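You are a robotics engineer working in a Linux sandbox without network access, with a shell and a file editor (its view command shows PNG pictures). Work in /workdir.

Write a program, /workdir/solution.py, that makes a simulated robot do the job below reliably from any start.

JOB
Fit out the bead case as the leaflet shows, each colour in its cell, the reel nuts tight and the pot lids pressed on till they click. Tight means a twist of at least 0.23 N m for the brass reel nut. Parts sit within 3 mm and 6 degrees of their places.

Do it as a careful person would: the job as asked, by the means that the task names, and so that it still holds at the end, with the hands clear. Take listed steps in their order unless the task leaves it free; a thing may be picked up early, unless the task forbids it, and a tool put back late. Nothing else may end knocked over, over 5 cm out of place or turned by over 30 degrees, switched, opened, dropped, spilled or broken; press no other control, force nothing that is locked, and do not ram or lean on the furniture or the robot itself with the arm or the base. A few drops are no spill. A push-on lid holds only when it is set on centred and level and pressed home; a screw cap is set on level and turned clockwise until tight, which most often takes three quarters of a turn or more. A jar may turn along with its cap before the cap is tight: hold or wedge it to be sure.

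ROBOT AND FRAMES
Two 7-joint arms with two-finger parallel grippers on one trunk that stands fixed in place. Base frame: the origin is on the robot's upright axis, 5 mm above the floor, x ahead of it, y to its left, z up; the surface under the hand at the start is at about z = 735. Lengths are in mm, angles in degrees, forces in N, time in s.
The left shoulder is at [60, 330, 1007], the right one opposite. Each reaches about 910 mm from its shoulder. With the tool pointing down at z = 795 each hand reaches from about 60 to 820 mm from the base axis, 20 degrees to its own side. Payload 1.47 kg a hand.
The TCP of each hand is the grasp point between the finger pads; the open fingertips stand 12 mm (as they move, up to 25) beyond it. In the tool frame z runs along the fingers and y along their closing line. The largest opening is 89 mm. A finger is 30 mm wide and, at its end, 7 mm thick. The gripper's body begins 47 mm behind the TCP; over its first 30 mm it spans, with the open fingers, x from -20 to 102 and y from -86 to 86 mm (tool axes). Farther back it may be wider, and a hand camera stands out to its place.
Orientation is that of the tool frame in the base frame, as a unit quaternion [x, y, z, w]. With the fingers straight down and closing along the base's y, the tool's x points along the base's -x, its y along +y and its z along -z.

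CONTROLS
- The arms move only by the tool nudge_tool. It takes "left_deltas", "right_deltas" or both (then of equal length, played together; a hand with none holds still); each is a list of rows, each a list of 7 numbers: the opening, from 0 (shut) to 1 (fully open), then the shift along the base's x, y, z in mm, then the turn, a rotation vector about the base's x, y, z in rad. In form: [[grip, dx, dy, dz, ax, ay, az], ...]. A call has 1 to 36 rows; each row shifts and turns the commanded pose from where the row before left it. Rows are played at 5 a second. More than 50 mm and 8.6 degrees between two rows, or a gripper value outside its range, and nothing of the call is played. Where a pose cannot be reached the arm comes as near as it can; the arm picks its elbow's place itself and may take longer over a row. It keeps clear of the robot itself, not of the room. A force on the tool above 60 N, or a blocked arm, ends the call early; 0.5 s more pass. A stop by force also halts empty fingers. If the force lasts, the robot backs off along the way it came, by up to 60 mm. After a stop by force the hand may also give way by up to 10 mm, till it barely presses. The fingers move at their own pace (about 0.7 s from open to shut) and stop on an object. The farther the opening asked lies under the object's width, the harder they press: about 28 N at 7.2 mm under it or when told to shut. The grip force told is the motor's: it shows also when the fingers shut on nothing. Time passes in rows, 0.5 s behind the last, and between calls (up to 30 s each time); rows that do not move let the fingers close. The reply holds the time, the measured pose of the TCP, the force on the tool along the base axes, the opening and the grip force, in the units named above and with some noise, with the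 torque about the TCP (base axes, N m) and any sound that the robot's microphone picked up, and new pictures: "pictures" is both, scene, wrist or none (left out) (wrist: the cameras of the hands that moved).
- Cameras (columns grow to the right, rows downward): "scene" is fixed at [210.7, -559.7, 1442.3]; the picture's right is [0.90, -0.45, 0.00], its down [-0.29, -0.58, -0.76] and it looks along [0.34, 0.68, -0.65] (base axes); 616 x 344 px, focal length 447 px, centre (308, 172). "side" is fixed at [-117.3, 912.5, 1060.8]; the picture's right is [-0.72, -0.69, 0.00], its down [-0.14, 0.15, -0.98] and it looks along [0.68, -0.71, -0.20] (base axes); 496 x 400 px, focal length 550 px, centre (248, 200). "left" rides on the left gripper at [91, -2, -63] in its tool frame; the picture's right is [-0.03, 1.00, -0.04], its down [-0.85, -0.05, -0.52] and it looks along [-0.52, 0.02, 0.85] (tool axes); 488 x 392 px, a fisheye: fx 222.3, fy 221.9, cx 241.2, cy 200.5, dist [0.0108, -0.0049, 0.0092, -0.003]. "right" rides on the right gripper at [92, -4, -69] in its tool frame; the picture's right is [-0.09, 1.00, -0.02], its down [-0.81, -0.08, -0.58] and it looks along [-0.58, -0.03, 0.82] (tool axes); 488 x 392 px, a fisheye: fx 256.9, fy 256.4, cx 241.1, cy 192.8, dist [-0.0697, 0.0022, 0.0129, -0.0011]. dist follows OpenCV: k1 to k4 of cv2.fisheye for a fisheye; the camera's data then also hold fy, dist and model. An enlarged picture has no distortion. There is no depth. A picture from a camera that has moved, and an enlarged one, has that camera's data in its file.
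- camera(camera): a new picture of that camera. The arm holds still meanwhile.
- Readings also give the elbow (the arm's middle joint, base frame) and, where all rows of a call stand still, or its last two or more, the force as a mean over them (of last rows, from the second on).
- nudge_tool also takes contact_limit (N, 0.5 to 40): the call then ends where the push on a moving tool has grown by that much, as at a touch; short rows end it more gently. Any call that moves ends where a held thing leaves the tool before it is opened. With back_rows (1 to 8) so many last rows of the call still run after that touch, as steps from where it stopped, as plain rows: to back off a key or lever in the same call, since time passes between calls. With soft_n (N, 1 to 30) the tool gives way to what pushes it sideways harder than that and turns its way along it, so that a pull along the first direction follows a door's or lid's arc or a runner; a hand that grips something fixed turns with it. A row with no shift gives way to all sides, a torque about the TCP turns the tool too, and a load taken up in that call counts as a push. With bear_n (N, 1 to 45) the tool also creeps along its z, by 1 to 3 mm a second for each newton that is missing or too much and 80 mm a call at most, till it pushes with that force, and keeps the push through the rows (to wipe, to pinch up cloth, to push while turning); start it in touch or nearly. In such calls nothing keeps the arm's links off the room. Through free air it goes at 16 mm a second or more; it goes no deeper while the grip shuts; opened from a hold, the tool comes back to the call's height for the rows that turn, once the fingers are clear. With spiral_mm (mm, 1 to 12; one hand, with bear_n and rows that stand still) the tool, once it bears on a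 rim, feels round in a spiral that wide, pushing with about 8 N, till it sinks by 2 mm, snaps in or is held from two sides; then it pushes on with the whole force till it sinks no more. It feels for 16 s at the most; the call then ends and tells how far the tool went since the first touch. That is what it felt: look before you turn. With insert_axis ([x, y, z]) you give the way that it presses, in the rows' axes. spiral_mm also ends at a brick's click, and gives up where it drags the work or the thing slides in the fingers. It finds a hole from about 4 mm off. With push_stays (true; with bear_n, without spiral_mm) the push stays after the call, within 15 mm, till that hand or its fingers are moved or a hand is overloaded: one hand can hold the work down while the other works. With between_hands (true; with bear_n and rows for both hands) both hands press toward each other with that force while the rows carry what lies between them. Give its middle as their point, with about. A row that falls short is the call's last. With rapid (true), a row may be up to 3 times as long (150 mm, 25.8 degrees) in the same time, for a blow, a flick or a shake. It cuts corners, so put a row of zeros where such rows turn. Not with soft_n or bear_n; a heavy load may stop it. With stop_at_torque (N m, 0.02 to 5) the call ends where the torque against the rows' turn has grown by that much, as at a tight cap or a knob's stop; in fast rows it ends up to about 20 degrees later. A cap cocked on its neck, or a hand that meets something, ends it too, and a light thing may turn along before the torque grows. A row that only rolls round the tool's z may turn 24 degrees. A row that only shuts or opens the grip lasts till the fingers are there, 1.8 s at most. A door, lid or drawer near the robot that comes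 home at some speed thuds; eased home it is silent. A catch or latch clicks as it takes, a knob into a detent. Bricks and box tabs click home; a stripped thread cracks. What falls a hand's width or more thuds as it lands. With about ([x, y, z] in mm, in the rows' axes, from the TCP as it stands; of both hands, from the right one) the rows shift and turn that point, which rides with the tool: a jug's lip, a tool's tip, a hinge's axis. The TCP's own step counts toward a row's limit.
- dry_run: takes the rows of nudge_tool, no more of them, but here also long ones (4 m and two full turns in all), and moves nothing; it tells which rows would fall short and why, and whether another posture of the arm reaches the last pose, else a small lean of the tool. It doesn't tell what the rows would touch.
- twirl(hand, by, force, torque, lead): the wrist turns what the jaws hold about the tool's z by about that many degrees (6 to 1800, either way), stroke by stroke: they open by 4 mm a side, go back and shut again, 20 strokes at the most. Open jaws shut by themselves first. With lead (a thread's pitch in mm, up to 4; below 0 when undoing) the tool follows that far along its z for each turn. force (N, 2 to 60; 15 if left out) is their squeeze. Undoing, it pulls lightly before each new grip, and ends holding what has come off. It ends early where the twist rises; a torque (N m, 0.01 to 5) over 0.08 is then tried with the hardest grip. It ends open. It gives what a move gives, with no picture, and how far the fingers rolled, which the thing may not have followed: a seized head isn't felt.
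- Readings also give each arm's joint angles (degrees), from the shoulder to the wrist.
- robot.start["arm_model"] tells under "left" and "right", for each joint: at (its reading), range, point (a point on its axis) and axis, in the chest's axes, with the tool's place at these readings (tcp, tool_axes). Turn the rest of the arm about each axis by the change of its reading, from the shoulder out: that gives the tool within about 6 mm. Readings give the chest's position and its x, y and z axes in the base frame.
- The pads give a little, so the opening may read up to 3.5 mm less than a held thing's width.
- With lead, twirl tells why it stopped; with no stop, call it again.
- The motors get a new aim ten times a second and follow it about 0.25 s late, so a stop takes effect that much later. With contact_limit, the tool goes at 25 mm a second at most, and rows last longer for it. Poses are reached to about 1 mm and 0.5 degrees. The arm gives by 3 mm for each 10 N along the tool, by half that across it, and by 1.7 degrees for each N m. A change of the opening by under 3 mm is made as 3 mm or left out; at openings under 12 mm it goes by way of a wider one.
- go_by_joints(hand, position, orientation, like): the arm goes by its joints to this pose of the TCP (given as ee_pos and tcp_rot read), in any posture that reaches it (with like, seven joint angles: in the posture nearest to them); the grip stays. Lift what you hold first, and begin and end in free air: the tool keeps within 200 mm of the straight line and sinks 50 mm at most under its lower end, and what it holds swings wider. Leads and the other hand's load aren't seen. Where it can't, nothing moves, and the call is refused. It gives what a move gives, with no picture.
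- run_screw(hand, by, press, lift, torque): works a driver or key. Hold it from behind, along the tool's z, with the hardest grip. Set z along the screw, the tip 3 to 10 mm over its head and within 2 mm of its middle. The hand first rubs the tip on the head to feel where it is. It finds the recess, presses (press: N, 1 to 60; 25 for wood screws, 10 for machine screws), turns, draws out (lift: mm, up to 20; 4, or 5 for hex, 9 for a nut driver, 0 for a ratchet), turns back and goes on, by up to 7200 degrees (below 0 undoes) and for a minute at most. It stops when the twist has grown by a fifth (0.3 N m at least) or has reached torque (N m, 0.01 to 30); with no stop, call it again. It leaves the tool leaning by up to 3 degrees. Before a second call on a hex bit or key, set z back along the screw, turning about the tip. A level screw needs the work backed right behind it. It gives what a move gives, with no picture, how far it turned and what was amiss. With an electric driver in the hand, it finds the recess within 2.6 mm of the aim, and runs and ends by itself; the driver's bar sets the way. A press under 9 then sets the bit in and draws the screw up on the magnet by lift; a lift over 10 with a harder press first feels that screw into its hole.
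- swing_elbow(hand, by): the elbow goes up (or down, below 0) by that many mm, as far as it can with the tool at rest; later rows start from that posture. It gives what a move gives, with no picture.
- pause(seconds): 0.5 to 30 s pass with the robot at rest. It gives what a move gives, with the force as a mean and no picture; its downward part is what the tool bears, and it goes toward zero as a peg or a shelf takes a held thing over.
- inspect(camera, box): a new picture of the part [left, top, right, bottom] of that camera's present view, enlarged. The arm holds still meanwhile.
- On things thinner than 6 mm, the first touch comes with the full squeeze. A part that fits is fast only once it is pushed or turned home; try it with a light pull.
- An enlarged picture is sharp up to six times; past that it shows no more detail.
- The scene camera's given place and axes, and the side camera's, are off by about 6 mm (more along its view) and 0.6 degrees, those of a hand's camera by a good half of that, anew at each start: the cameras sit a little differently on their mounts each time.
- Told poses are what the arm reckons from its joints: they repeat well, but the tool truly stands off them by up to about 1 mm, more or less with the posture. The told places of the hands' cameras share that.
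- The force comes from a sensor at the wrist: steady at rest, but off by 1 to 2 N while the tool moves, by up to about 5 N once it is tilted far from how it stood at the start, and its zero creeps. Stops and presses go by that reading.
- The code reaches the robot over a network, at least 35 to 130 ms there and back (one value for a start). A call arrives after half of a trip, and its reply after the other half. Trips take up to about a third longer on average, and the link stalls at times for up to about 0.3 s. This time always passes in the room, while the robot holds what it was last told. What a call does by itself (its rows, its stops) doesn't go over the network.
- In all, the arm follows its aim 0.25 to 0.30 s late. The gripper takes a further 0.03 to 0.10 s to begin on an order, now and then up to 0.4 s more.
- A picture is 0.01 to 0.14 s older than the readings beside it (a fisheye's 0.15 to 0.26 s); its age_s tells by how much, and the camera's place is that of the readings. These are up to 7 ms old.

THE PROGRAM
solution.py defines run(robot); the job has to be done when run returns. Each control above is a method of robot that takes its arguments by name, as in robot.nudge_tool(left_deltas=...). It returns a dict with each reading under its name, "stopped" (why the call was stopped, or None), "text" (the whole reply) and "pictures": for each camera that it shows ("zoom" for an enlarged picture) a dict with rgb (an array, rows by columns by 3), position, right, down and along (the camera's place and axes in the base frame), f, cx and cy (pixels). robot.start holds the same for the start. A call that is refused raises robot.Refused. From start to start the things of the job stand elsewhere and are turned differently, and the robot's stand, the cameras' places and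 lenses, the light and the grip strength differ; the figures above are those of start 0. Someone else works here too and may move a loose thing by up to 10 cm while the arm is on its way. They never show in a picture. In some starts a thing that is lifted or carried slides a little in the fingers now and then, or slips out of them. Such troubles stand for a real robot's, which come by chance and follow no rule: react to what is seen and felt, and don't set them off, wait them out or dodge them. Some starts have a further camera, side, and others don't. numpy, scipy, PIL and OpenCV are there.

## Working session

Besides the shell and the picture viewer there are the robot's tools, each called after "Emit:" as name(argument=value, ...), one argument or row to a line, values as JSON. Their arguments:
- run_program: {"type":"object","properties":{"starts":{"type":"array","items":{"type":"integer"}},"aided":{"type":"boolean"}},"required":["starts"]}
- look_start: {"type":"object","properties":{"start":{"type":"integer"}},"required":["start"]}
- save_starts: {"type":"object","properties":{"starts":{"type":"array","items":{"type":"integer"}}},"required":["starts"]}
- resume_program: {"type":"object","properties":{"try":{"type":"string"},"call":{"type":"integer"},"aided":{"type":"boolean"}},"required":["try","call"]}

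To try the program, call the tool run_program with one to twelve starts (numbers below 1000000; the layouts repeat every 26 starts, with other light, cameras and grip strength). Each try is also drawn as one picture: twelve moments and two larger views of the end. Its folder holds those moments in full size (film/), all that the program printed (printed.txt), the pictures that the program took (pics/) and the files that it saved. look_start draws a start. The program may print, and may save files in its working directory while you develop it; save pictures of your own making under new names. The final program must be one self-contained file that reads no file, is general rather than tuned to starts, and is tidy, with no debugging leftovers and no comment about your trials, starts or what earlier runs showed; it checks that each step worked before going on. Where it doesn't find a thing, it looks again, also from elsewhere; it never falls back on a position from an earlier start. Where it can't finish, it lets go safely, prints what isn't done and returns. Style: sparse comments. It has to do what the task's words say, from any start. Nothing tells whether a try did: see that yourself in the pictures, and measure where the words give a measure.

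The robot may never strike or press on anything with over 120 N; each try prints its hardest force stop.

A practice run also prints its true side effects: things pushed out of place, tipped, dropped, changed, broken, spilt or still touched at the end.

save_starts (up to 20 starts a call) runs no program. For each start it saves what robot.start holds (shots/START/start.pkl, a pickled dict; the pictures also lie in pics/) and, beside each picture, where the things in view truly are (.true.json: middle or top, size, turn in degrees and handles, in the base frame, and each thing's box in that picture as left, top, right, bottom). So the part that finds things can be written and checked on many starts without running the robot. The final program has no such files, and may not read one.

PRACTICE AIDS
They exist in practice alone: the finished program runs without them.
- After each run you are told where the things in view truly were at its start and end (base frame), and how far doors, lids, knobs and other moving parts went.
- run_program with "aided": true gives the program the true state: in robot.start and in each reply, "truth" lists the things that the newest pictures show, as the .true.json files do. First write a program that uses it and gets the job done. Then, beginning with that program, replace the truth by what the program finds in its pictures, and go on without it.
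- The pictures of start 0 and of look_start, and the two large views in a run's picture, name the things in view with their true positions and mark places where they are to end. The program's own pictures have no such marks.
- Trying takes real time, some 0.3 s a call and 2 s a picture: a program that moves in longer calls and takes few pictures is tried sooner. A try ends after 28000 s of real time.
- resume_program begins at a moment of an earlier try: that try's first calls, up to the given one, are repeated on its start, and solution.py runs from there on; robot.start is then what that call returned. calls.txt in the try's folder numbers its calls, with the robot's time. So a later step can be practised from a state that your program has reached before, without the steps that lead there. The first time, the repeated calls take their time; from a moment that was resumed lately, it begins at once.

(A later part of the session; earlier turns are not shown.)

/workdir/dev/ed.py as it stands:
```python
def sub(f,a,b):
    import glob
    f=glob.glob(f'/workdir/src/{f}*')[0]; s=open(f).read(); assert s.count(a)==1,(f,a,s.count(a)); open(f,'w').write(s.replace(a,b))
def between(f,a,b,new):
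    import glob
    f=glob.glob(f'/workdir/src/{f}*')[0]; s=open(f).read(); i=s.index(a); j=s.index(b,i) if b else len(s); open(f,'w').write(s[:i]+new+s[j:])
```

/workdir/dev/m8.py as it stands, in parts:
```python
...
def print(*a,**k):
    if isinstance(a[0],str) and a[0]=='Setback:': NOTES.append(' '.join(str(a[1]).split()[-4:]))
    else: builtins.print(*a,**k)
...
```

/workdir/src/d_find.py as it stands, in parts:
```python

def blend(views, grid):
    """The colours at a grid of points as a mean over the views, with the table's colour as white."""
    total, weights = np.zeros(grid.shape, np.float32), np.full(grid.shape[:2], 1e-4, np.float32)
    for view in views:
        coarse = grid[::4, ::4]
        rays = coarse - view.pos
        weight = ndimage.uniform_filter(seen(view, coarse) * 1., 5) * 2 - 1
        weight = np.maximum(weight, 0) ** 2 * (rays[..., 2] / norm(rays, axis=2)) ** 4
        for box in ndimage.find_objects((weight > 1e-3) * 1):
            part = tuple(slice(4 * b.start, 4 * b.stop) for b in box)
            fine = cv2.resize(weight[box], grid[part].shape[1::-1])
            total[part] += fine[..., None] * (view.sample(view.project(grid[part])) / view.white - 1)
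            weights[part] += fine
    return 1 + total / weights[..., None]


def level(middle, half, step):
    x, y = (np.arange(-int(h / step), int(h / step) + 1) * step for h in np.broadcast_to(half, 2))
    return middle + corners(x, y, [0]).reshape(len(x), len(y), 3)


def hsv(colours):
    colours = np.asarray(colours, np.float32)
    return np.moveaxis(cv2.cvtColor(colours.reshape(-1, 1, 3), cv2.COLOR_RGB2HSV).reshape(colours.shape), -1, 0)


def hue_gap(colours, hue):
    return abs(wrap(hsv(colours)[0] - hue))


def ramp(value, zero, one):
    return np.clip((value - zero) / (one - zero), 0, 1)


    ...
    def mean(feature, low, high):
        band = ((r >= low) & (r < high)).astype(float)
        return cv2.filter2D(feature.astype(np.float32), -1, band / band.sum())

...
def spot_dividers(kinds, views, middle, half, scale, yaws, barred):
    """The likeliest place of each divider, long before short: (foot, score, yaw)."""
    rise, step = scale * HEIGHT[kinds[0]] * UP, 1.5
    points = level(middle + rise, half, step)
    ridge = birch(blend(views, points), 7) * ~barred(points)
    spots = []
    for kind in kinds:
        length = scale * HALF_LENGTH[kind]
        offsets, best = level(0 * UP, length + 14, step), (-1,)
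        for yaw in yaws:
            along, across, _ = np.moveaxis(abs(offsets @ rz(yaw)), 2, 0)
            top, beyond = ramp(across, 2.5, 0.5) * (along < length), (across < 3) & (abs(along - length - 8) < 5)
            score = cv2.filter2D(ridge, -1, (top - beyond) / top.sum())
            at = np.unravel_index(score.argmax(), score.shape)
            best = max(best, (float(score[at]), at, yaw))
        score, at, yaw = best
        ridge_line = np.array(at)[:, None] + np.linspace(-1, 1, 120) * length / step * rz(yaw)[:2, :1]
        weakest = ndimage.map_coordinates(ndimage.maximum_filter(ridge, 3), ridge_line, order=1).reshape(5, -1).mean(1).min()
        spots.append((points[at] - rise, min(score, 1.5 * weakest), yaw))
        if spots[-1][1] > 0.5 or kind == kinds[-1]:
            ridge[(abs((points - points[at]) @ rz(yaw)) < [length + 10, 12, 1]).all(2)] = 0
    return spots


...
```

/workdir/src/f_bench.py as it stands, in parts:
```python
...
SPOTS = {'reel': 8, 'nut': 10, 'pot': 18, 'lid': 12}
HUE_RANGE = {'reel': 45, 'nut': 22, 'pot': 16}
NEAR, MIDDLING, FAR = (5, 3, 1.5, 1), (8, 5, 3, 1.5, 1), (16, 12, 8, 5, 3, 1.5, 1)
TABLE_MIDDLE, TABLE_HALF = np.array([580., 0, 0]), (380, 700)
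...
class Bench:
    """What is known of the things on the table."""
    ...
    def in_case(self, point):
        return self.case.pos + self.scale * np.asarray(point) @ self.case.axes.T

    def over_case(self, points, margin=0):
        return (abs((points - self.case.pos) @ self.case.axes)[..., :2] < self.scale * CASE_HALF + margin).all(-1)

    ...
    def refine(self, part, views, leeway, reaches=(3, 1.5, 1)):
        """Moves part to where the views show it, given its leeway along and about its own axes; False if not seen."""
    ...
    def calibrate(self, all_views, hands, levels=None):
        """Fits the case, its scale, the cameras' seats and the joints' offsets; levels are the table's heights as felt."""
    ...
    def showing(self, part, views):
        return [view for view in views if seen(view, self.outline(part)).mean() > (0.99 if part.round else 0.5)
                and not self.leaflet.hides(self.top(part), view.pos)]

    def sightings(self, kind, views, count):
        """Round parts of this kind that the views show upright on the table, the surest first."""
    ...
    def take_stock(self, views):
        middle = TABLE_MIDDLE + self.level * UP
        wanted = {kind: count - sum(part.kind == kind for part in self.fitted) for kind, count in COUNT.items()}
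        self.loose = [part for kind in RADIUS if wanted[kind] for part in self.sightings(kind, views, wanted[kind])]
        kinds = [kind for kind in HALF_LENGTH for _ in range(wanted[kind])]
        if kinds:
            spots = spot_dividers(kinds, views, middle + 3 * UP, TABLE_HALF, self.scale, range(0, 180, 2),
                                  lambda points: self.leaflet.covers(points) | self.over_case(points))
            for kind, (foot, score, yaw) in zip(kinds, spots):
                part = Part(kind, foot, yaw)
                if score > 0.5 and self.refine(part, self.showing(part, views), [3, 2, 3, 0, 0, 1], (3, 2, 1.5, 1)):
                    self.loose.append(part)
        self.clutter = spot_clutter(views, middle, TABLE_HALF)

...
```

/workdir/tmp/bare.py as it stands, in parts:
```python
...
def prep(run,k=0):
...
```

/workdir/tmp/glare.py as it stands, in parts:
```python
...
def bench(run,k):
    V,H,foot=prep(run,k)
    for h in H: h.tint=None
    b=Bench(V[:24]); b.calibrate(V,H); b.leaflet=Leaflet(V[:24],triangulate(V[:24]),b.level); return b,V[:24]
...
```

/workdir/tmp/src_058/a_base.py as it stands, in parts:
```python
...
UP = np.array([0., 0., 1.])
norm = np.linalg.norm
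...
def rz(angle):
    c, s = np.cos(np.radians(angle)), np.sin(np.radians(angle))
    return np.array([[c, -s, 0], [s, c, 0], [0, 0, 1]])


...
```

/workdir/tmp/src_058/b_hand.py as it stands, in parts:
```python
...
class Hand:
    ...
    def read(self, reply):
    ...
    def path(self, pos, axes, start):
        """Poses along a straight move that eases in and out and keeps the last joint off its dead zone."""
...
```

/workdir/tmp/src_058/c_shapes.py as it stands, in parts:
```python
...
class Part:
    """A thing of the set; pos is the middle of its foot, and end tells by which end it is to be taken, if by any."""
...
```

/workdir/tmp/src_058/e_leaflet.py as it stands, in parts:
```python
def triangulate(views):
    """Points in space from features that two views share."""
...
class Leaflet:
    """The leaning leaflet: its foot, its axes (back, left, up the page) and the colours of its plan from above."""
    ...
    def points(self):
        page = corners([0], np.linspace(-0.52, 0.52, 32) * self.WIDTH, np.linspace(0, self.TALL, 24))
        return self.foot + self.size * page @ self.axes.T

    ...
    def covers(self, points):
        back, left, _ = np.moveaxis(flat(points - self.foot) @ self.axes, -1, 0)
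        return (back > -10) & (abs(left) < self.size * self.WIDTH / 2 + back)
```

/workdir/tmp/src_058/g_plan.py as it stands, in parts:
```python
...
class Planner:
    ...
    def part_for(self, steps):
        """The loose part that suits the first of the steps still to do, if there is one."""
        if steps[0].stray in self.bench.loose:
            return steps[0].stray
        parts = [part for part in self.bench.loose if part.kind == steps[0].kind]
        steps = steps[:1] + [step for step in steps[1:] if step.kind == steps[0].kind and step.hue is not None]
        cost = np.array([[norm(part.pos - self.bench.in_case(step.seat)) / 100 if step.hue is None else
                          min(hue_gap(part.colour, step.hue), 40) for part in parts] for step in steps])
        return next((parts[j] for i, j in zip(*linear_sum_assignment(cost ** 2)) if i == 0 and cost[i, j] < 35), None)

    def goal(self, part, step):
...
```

```bash
cd /workdir && cat > tmp/e.py <<'E'
exec(open('/workdir/dev/ed.py').read())
between('d_',"        offsets, best = level(0 * UP, length + 14, step), (-1,)","            ridge[(abs((points",
"""        offsets, widened, best = level(0 * UP, length + 14, step), ndimage.maximum_filter(ridge, 3), (-1,)
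        for yaw in yaws:
            along, across, _ = np.moveaxis(abs(offsets @ rz(yaw)), 2, 0)
            top, beyond = ramp(across, 2.5, 0.5) * (along < length), (across < 3) & (abs(along - length - 8) < 5)
            score = cv2.filter2D(ridge, -1, (top - beyond) / top.sum())
            at = np.unravel_index(score.argmax(), score.shape)
            line = np.array(at)[:, None] + np.linspace(-1, 1, 120) * length / step * rz(yaw)[:2, :1]
            weakest = ndimage.map_coordinates(widened, line, order=1).reshape(5, -1).mean(1).min()
            best = max(best, (min(score[at], 1.5 * weakest), at, yaw))
        score, at, yaw = best
        spots.append((points[at] - rise, score, yaw))
        if score > RIDGE[kind] or kind == kinds[-1]:
""")
sub('d_',"\n\ndef blend(views, grid):","\n\nRIDGE = {'long divider': 0.33, 'short divider': 0.5}\n\n\ndef blend(views, grid):")
sub('f_',"if score > 0.5 and self.refine(part, self.showing","if score > RIDGE[kind] and self.refine(part, self.showing")
sub('f_',"HUE_RANGE = {'reel': 45,","HUE_RANGE = {'reel': 50,")
sub('g_',"""        cost = np.array([[norm(part.pos - self.bench.in_case(step.seat)) / 100 if step.hue is None else
                          min(hue_gap(part.colour, step.hue), 40) for part in parts] for step in steps])
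        return next((parts[j] for i, j in zip(*linear_sum_assignment(cost ** 2)) if i == 0 and cost[i, j] < 35), None)
""","""        limit = 65 if steps[0].kind == 'reel' else 35
        cost = np.array([[norm(part.pos - self.bench.in_case(step.seat)) / 100 if step.hue is None else
                          min(hue_gap(part.colour, step.hue), limit + 5) for part in parts] for step in steps])
        return next((parts[j] for i, j in zip(*linear_sum_assignment(cost ** 2)) if i == 0 and cost[i, j] < limit), None)
""")
E
python tmp/e.py && cat > tmp/div3.py <<'E'
exec(open('/workdir/tmp/bare.py').read())
runs=sorted(os.path.basename(d) for p in ('046','053','058') for d in glob.glob(f'/workdir/runs/{p}_*'))
todo=[(r,0) for r in runs]+[('058_start215',1),('058_start215',2)]
for run,k in todo[int(os.environ['K'])::2]:
    V,H,foot=prep(run,k)
    for h in H: h.tint=None
    b=Bench(V[:24]); b.calibrate(V,H); V=V[:24]; b.leaflet=Leaflet(V,triangulate(V),b.level); mid=TABLE_MIDDLE+b.level*UP
    bar=lambda p:b.leaflet.covers(p)|b.over_case(p)
    kinds=['long divider']+3*['short divider']
    S=spot_dividers(kinds,V,mid+3*UP,TABLE_HALF,b.scale,range(0,180,2),bar)
    f,_,y=S[0]
    S+=spot_dividers(kinds[:1],V,mid+3*UP,TABLE_HALF,b.scale,range(0,180,2),lambda p:bar(p)|(abs((p-f)@rz(y))[...,:2]<[140,14]).all(-1))
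    out=[]
    for kind,(f,s,y) in zip(kinds+kinds[:1],S):
        p=Part(kind,f,y); sh=b.showing(p,V)
        if sh: b.refine(p,sh,[3,2,3,0,0,1],(3,2,1.5,1))
        out.append(f'{s:.2f}/{p.share if sh else 0:.2f}')
    reels=b.sightings('reel',V,2); hu=hsv(b.leaflet.colours)[0][[0,4]]
    print(run[-3:],k,*out,sorted(hu.astype(int).tolist()),sorted(int(hsv(p.colour)[0]) for p in reels),flush=True)
E
(K=0 OMP_NUM_THREADS=1 python tmp/div3.py > tmp/d0.txt 2>&1 & K=1 OMP_NUM_THREADS=1 python tmp/div3.py > tmp/d1.txt 2>&1; wait); cat tmp/d0.txt tmp/d1.txt
```

```text
Still running in the background as job /tmp/bash_jobs.1000/7a5909856588 (pid 13863).
```

```bash
cd /workdir && cat tmp/d0.txt tmp/d1.txt; cat /tmp/bash_jobs.1000/7a5909856588/stderr | tail -5
```

```text
117 0 0.83/0.72 0.99/0.73 0.99/0.81 0.98/0.82 0.03/0.06 [181, 342] [189, 332]
127 0 0.77/0.81 0.99/0.87 0.99/0.82 0.98/0.84 0.04/0.07 [180, 341] [192, 337]
129 0 0.83/0.84 1.00/0.85 0.99/0.92 0.97/0.88 0.14/0.10 [167, 342] [190, 333]
131 0 0.76/0.75 0.94/0.83 0.94/0.84 0.91/0.65 0.14/0.39 [177, 336] [186, 329]
133 0 0.68/0.68 0.98/0.79 0.97/0.80 0.95/0.86 0.13/0.11 [175, 342] [187, 322]
135 0 0.89/0.84 0.97/0.88 0.96/0.85 0.95/0.72 0.09/0.09 [176, 336] [186, 325]
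139 0 0.94/0.71 0.99/0.81 0.99/0.83 0.98/0.80 0.10/0.13 [185, 344] [185, 328]
141 0 0.86/0.70 0.98/0.82 0.97/0.74 0.93/0.63 0.14/0.13 [178, 342] [190, 334]
144 0 0.90/0.77 0.99/0.42 0.98/0.70 0.97/0.83 0.12/0.08 [167, 338] [187, 333]
146 0 0.78/0.73 0.94/0.79 0.92/0.83 0.90/0.71 0.05/0.07 [177, 344] [187, 324]
148 0 0.82/0.83 0.93/0.80 0.93/0.71 0.90/0.65 0.06/0.05 [184, 347] [195, 329]
150 0 0.87/0.75 0.99/0.94 0.99/0.80 0.98/0.83 0.13/0.06 [176, 337] [181, 327]
204 0 0.88/0.60 0.97/0.74 0.94/0.72 0.87/0.78 0.11/0.13 [178, 346] [193, 330]
206 0 0.76/0.76 0.90/0.72 0.89/0.62 0.74/0.61 0.10/0.06 [156, 351] [190, 309]
208 0 0.92/0.73 0.98/0.81 0.98/0.84 0.97/0.80 0.10/0.09 [182, 344] [187, 329]
210 0 0.89/0.74 0.99/0.81 0.99/0.71 0.99/0.46 0.13/0.09 [177, 341] [187, 331]
212 0 0.89/0.78 0.96/0.65 0.96/0.53 0.95/0.88 0.05/0.12 [169, 336] [188, 331]
214 0 0.78/0.71 0.99/0.68 0.98/0.80 0.98/0.78 0.15/0.07 [183, 342] [190, 336]
215 1 0.61/0.72 0.90/0.64 0.87/0.68 0.82/0.59 0.18/0.15 [175, 349] [186, 327]
126 0 0.92/0.64 0.97/0.80 0.97/0.82 0.94/0.88 0.07/0.11 [181, 340] [199, 334]
128 0 0.85/0.79 0.96/0.84 0.94/0.69 0.92/0.77 0.04/0.42 [181, 346] [198, 329]
130 0 0.91/0.77 0.99/0.78 0.98/0.75 0.95/0.77 0.12/0.19 [174, 337] [189, 331]
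132 0 0.86/0.74 0.99/0.73 0.99/0.64 0.98/0.73 0.14/0.09 [167, 333] [191, 327]
134 0 0.90/0.83 0.99/0.68 0.99/0.83 0.98/0.89 0.06/0.14 [185, 344] [193, 338]
143 0 0.75/0.86 0.98/0.88 0.98/0.66 0.97/0.90 0.18/0.08 [182, 339] [188, 328]
140 0 0.91/0.86 0.97/0.65 0.97/0.65 0.96/0.71 0.13/0.21 [185, 342] [194, 327]
142 0 0.92/0.71 0.99/0.71 0.99/0.72 0.99/0.67 0.12/0.08 [175, 347] [195, 337]
145 0 0.86/0.84 0.99/0.79 0.99/0.81 0.98/0.82 0.17/0.07 [176, 348] [192, 325]
147 0 0.57/0.81 0.98/0.78 0.97/0.92 0.95/0.75 0.01/0.10 [178, 344] [187, 323]
149 0 0.88/0.79 0.98/0.88 0.97/0.77 0.97/0.81 0.16/0.15 [171, 330] [187, 328]
151 0 0.93/0.80 0.99/0.94 0.99/0.78 0.98/0.83 0.10/0.09 [180, 342] [191, 331]
205 0 0.68/0.84 0.96/0.70 0.96/0.84 0.96/0.78 0.11/0.14 [180, 345] [185, 323]
207 0 0.81/0.85 0.98/0.89 0.98/0.88 0.94/0.47 0.04/0.08 [180, 338] [188, 332]
209 0 0.76/0.91 0.96/0.89 0.95/0.88 0.94/0.79 0.08/0.12 [172, 332] [184, 325]
211 0 0.75/0.76 0.98/0.83 0.97/0.83 0.97/0.80 0.11/0.13 [174, 337] [189, 328]
213 0 0.87/0.85 0.95/0.62 0.94/0.80 0.94/0.90 0.10/0.18 [176, 336] [190, 330]
215 0 0.54/0.84 0.89/0.68 0.84/0.65 0.80/0.57 0.08/0.06 [175, 349] [186, 325]
215 2 0.37/0.82 0.84/0.65 0.77/0.74 0.73/0.72 0.10/0.14 [174, 350] [184, 329]
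```

```bash
cd /workdir && sed -i "s/RIDGE = {'long divider': 0.33,/RIDGE = {'long divider': 0.3,/" src/d_find.py && cat src/*.py > solution.py && python -c "import solution" && python -m pyflakes solution.py; mkdir -p tmp/src_059 && cp src/*.py tmp/src_059/
```

```text
python3.13: No module named pyflakes
```

Emit:
run_program(
  starts=[215,206],
)

```text
start 215: the program ran to its end; ended at 1949 s after 1352 calls; force stops 0; side effects: none; picture: runs/059_start215/film.png
truly, at the start (base frame, mm): oak bead case middle [611.0, -85.0, 761.0], turned -104.0 degrees; long divider middle [754.0, -4.0, 753.0], turned -93.0 degrees; short divider middle [769.0, -169.0, 753.0], turned 173.0 degrees; short divider middle [764.0, -209.0, 753.0], turned 173.0 degrees; short divider middle [759.0, -249.0, 753.0], turned 173.0 degrees; red bead pot middle [626.0, 321.0, 760.0], turned -11.0 degrees; purple bead pot middle [717.0, -345.0, 760.0], turned 173.0 degrees; yellow bead pot middle [554.0, 211.0, 760.0], turned 64.0 degrees; orange bead pot middle [493.0, 154.0, 760.0], turned 140.0 degrees; green bead pot middle [784.0, 149.0, 760.0], turned -35.0 degrees; blue bead pot middle [819.0, 214.0, 760.0], turned -106.0 degrees; teal cord reel middle [476.0, -54.0, 751.0], turned -2.0 degrees; pink cord reel middle [725.0, 153.0, 751.0], turned 95.0 degrees; white pot lid middle [554.0, 311.0, 740.0], turned -118.0 degrees; white pot lid middle [467.0, 337.0, 740.0], turned 79.0 degrees; white pot lid middle [450.0, -272.0, 740.0], turned 125.0 degrees
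truly, at the end (base frame, mm): oak bead case middle [614.0, -84.0, 761.0], turned -103.0 degrees; long divider middle [614.0, -84.0, 755.0], turned -103.0 degrees; short divider middle [627.0, -29.0, 755.0], turned 167.0 degrees; short divider middle [614.0, -84.0, 755.0], turned 167.0 degrees; short divider middle [602.0, -138.0, 755.0], turned 167.0 degrees; red bead pot middle [660.0, -8.0, 767.0], turned -85.0 degrees; purple bead pot middle [648.0, -64.0, 767.0], turned -126.0 degrees; yellow bead pot middle [634.0, -117.0, 767.0], turned 96.0 degrees; orange bead pot middle [606.0, 3.0, 767.0], turned 96.0 degrees; green bead pot middle [594.0, -51.0, 767.0], turned -75.0 degrees; blue bead pot middle [581.0, -106.0, 767.0], turned -89.0 degrees; teal cord reel middle [567.0, -160.0, 757.0], turned -29.0 degrees; pink cord reel middle [623.0, -172.0, 757.0], turned 35.0 degrees; white pot lid middle [594.0, -51.0, 791.0], turned -176.0 degrees; white pot lid middle [606.0, 3.0, 791.0], turned 20.0 degrees; white pot lid middle [581.0, -106.0, 791.0], turned 142.0 degrees
Setback: the long divider has slipped out of the fingers
Setback: the short divider has slipped out of the fingers
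Setback: the nut has slipped out of the fingers
The bead case is fitted out.

start 206: the program ran to its end; ended at 1573 s after 1106 calls; force stops 0; side effects: none; picture: runs/059_start206/film.png
truly, at the start (base frame, mm): oak bead case middle [547.0, 38.0, 765.0], turned -104.0 degrees; long divider middle [666.0, 17.0, 757.0], turned -99.0 degrees; short divider middle [641.0, -175.0, 757.0], turned 169.0 degrees; short divider middle [633.0, -217.0, 757.0], turned 169.0 degrees; short divider middle [625.0, -260.0, 757.0], turned 169.0 degrees; blue bead pot middle [826.0, 140.0, 764.0], turned -39.0 degrees; orange bead pot middle [529.0, 212.0, 764.0], turned 76.0 degrees; yellow bead pot middle [646.0, 235.0, 764.0], turned -151.0 degrees; purple bead pot middle [753.0, 150.0, 764.0], turned -50.0 degrees; red bead pot middle [417.0, -126.0, 764.0], turned -38.0 degrees; green bead pot middle [725.0, 314.0, 764.0], turned 68.0 degrees; teal cord reel middle [852.0, 409.0, 754.0], turned 64.0 degrees; pink cord reel middle [349.0, -303.0, 754.0], turned -134.0 degrees; white pot lid middle [541.0, 354.0, 742.0], turned 154.0 degrees; white pot lid middle [433.0, -292.0, 742.0], turned 80.0 degrees; white pot lid middle [406.0, -51.0, 742.0], turned -92.0 degrees
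truly, at the end (base frame, mm): oak bead case middle [547.0, 39.0, 765.0], turned -104.0 degrees; long divider middle [548.0, 40.0, 759.0], turned -104.0 degrees; short divider middle [562.0, 97.0, 759.0], turned 166.0 degrees; short divider middle [548.0, 40.0, 759.0], turned 166.0 degrees; short divider middle [534.0, -19.0, 759.0], turned 166.0 degrees; blue bead pot middle [598.0, 120.0, 771.0], turned -84.0 degrees; orange bead pot middle [584.0, 62.0, 771.0], turned 78.0 degrees; yellow bead pot middle [568.0, 3.0, 771.0], turned 136.0 degrees; purple bead pot middle [540.0, 134.0, 771.0], turned -109.0 degrees; red bead pot middle [525.0, 75.0, 771.0], turned 39.0 degrees; green bead pot middle [511.0, 17.0, 771.0], turned 10.0 degrees; teal cord reel middle [497.0, -41.0, 761.0], turned 51.0 degrees; pink cord reel middle [555.0, -55.0, 761.0], turned -104.0 degrees; white pot lid middle [598.0, 120.0, 797.0], turned -174.0 degrees; white pot lid middle [525.0, 75.0, 797.0], turned 112.0 degrees; white pot lid middle [568.0, 3.0, 797.0], turned -29.0 degrees
The bead case is fitted out.
```

```bash
cd /workdir && for f in $(grep -l -i "Traceback\|Error" runs/05[3-8]_*/*.txt); do echo "== $f"; tail -4 $f | cut -c1-200; done; ls runs/059_start215
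```

```text
== runs/054_start146/printed.txt
  File "solution.py", line 1934, in run
    pickle.dump(dict(start=robot.start,log=LOG,fits=FITS,check=CHECK,mounts={h.name:h.mount for h in job.hands},offsets={h.name:h.offsets for h in job.hands},tints={h.name:h.tint for h in job.hands},s
                                                                                                     ^^^^^^^^^
AttributeError: 'NoneType' object has no attribute 'hands'
== runs/054_start146/trace.txt
    self.model, self.lens = robot.start['arm_model'][name], robot.start['pictures'][name]
                                                            ~~~~~~~~~~~~~~~~~~~~~~~^^^^^^
KeyError: 'left'

== runs/056_start140/printed.txt
  File "solution.py", line 1873, in say
    def say(*a): print(*a,file=OUT); OUT.flush()
                 ~~~~~^^^^^^^^^^^^^
TypeError: print() got an unexpected keyword argument 'file'
== runs/056_start144/printed.txt
  File "solution.py", line 1873, in say
    def say(*a): print(*a,file=OUT); OUT.flush()
                 ~~~~~^^^^^^^^^^^^^
TypeError: print() got an unexpected keyword argument 'file'
== runs/056_start149/printed.txt
  File "solution.py", line 1873, in say
    def say(*a): print(*a,file=OUT); OUT.flush()
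                 ~~~~~^^^^^^^^^^^^^
TypeError: print() got an unexpected keyword argument 'file'
== runs/056_start151/printed.txt
  File "solution.py", line 1873, in say
    def say(*a): print(*a,file=OUT); OUT.flush()
                 ~~~~~^^^^^^^^^^^^^
TypeError: print() got an unexpected keyword argument 'file'
calls.txt
film
film.png
pics
printed.txt
solution.py
```

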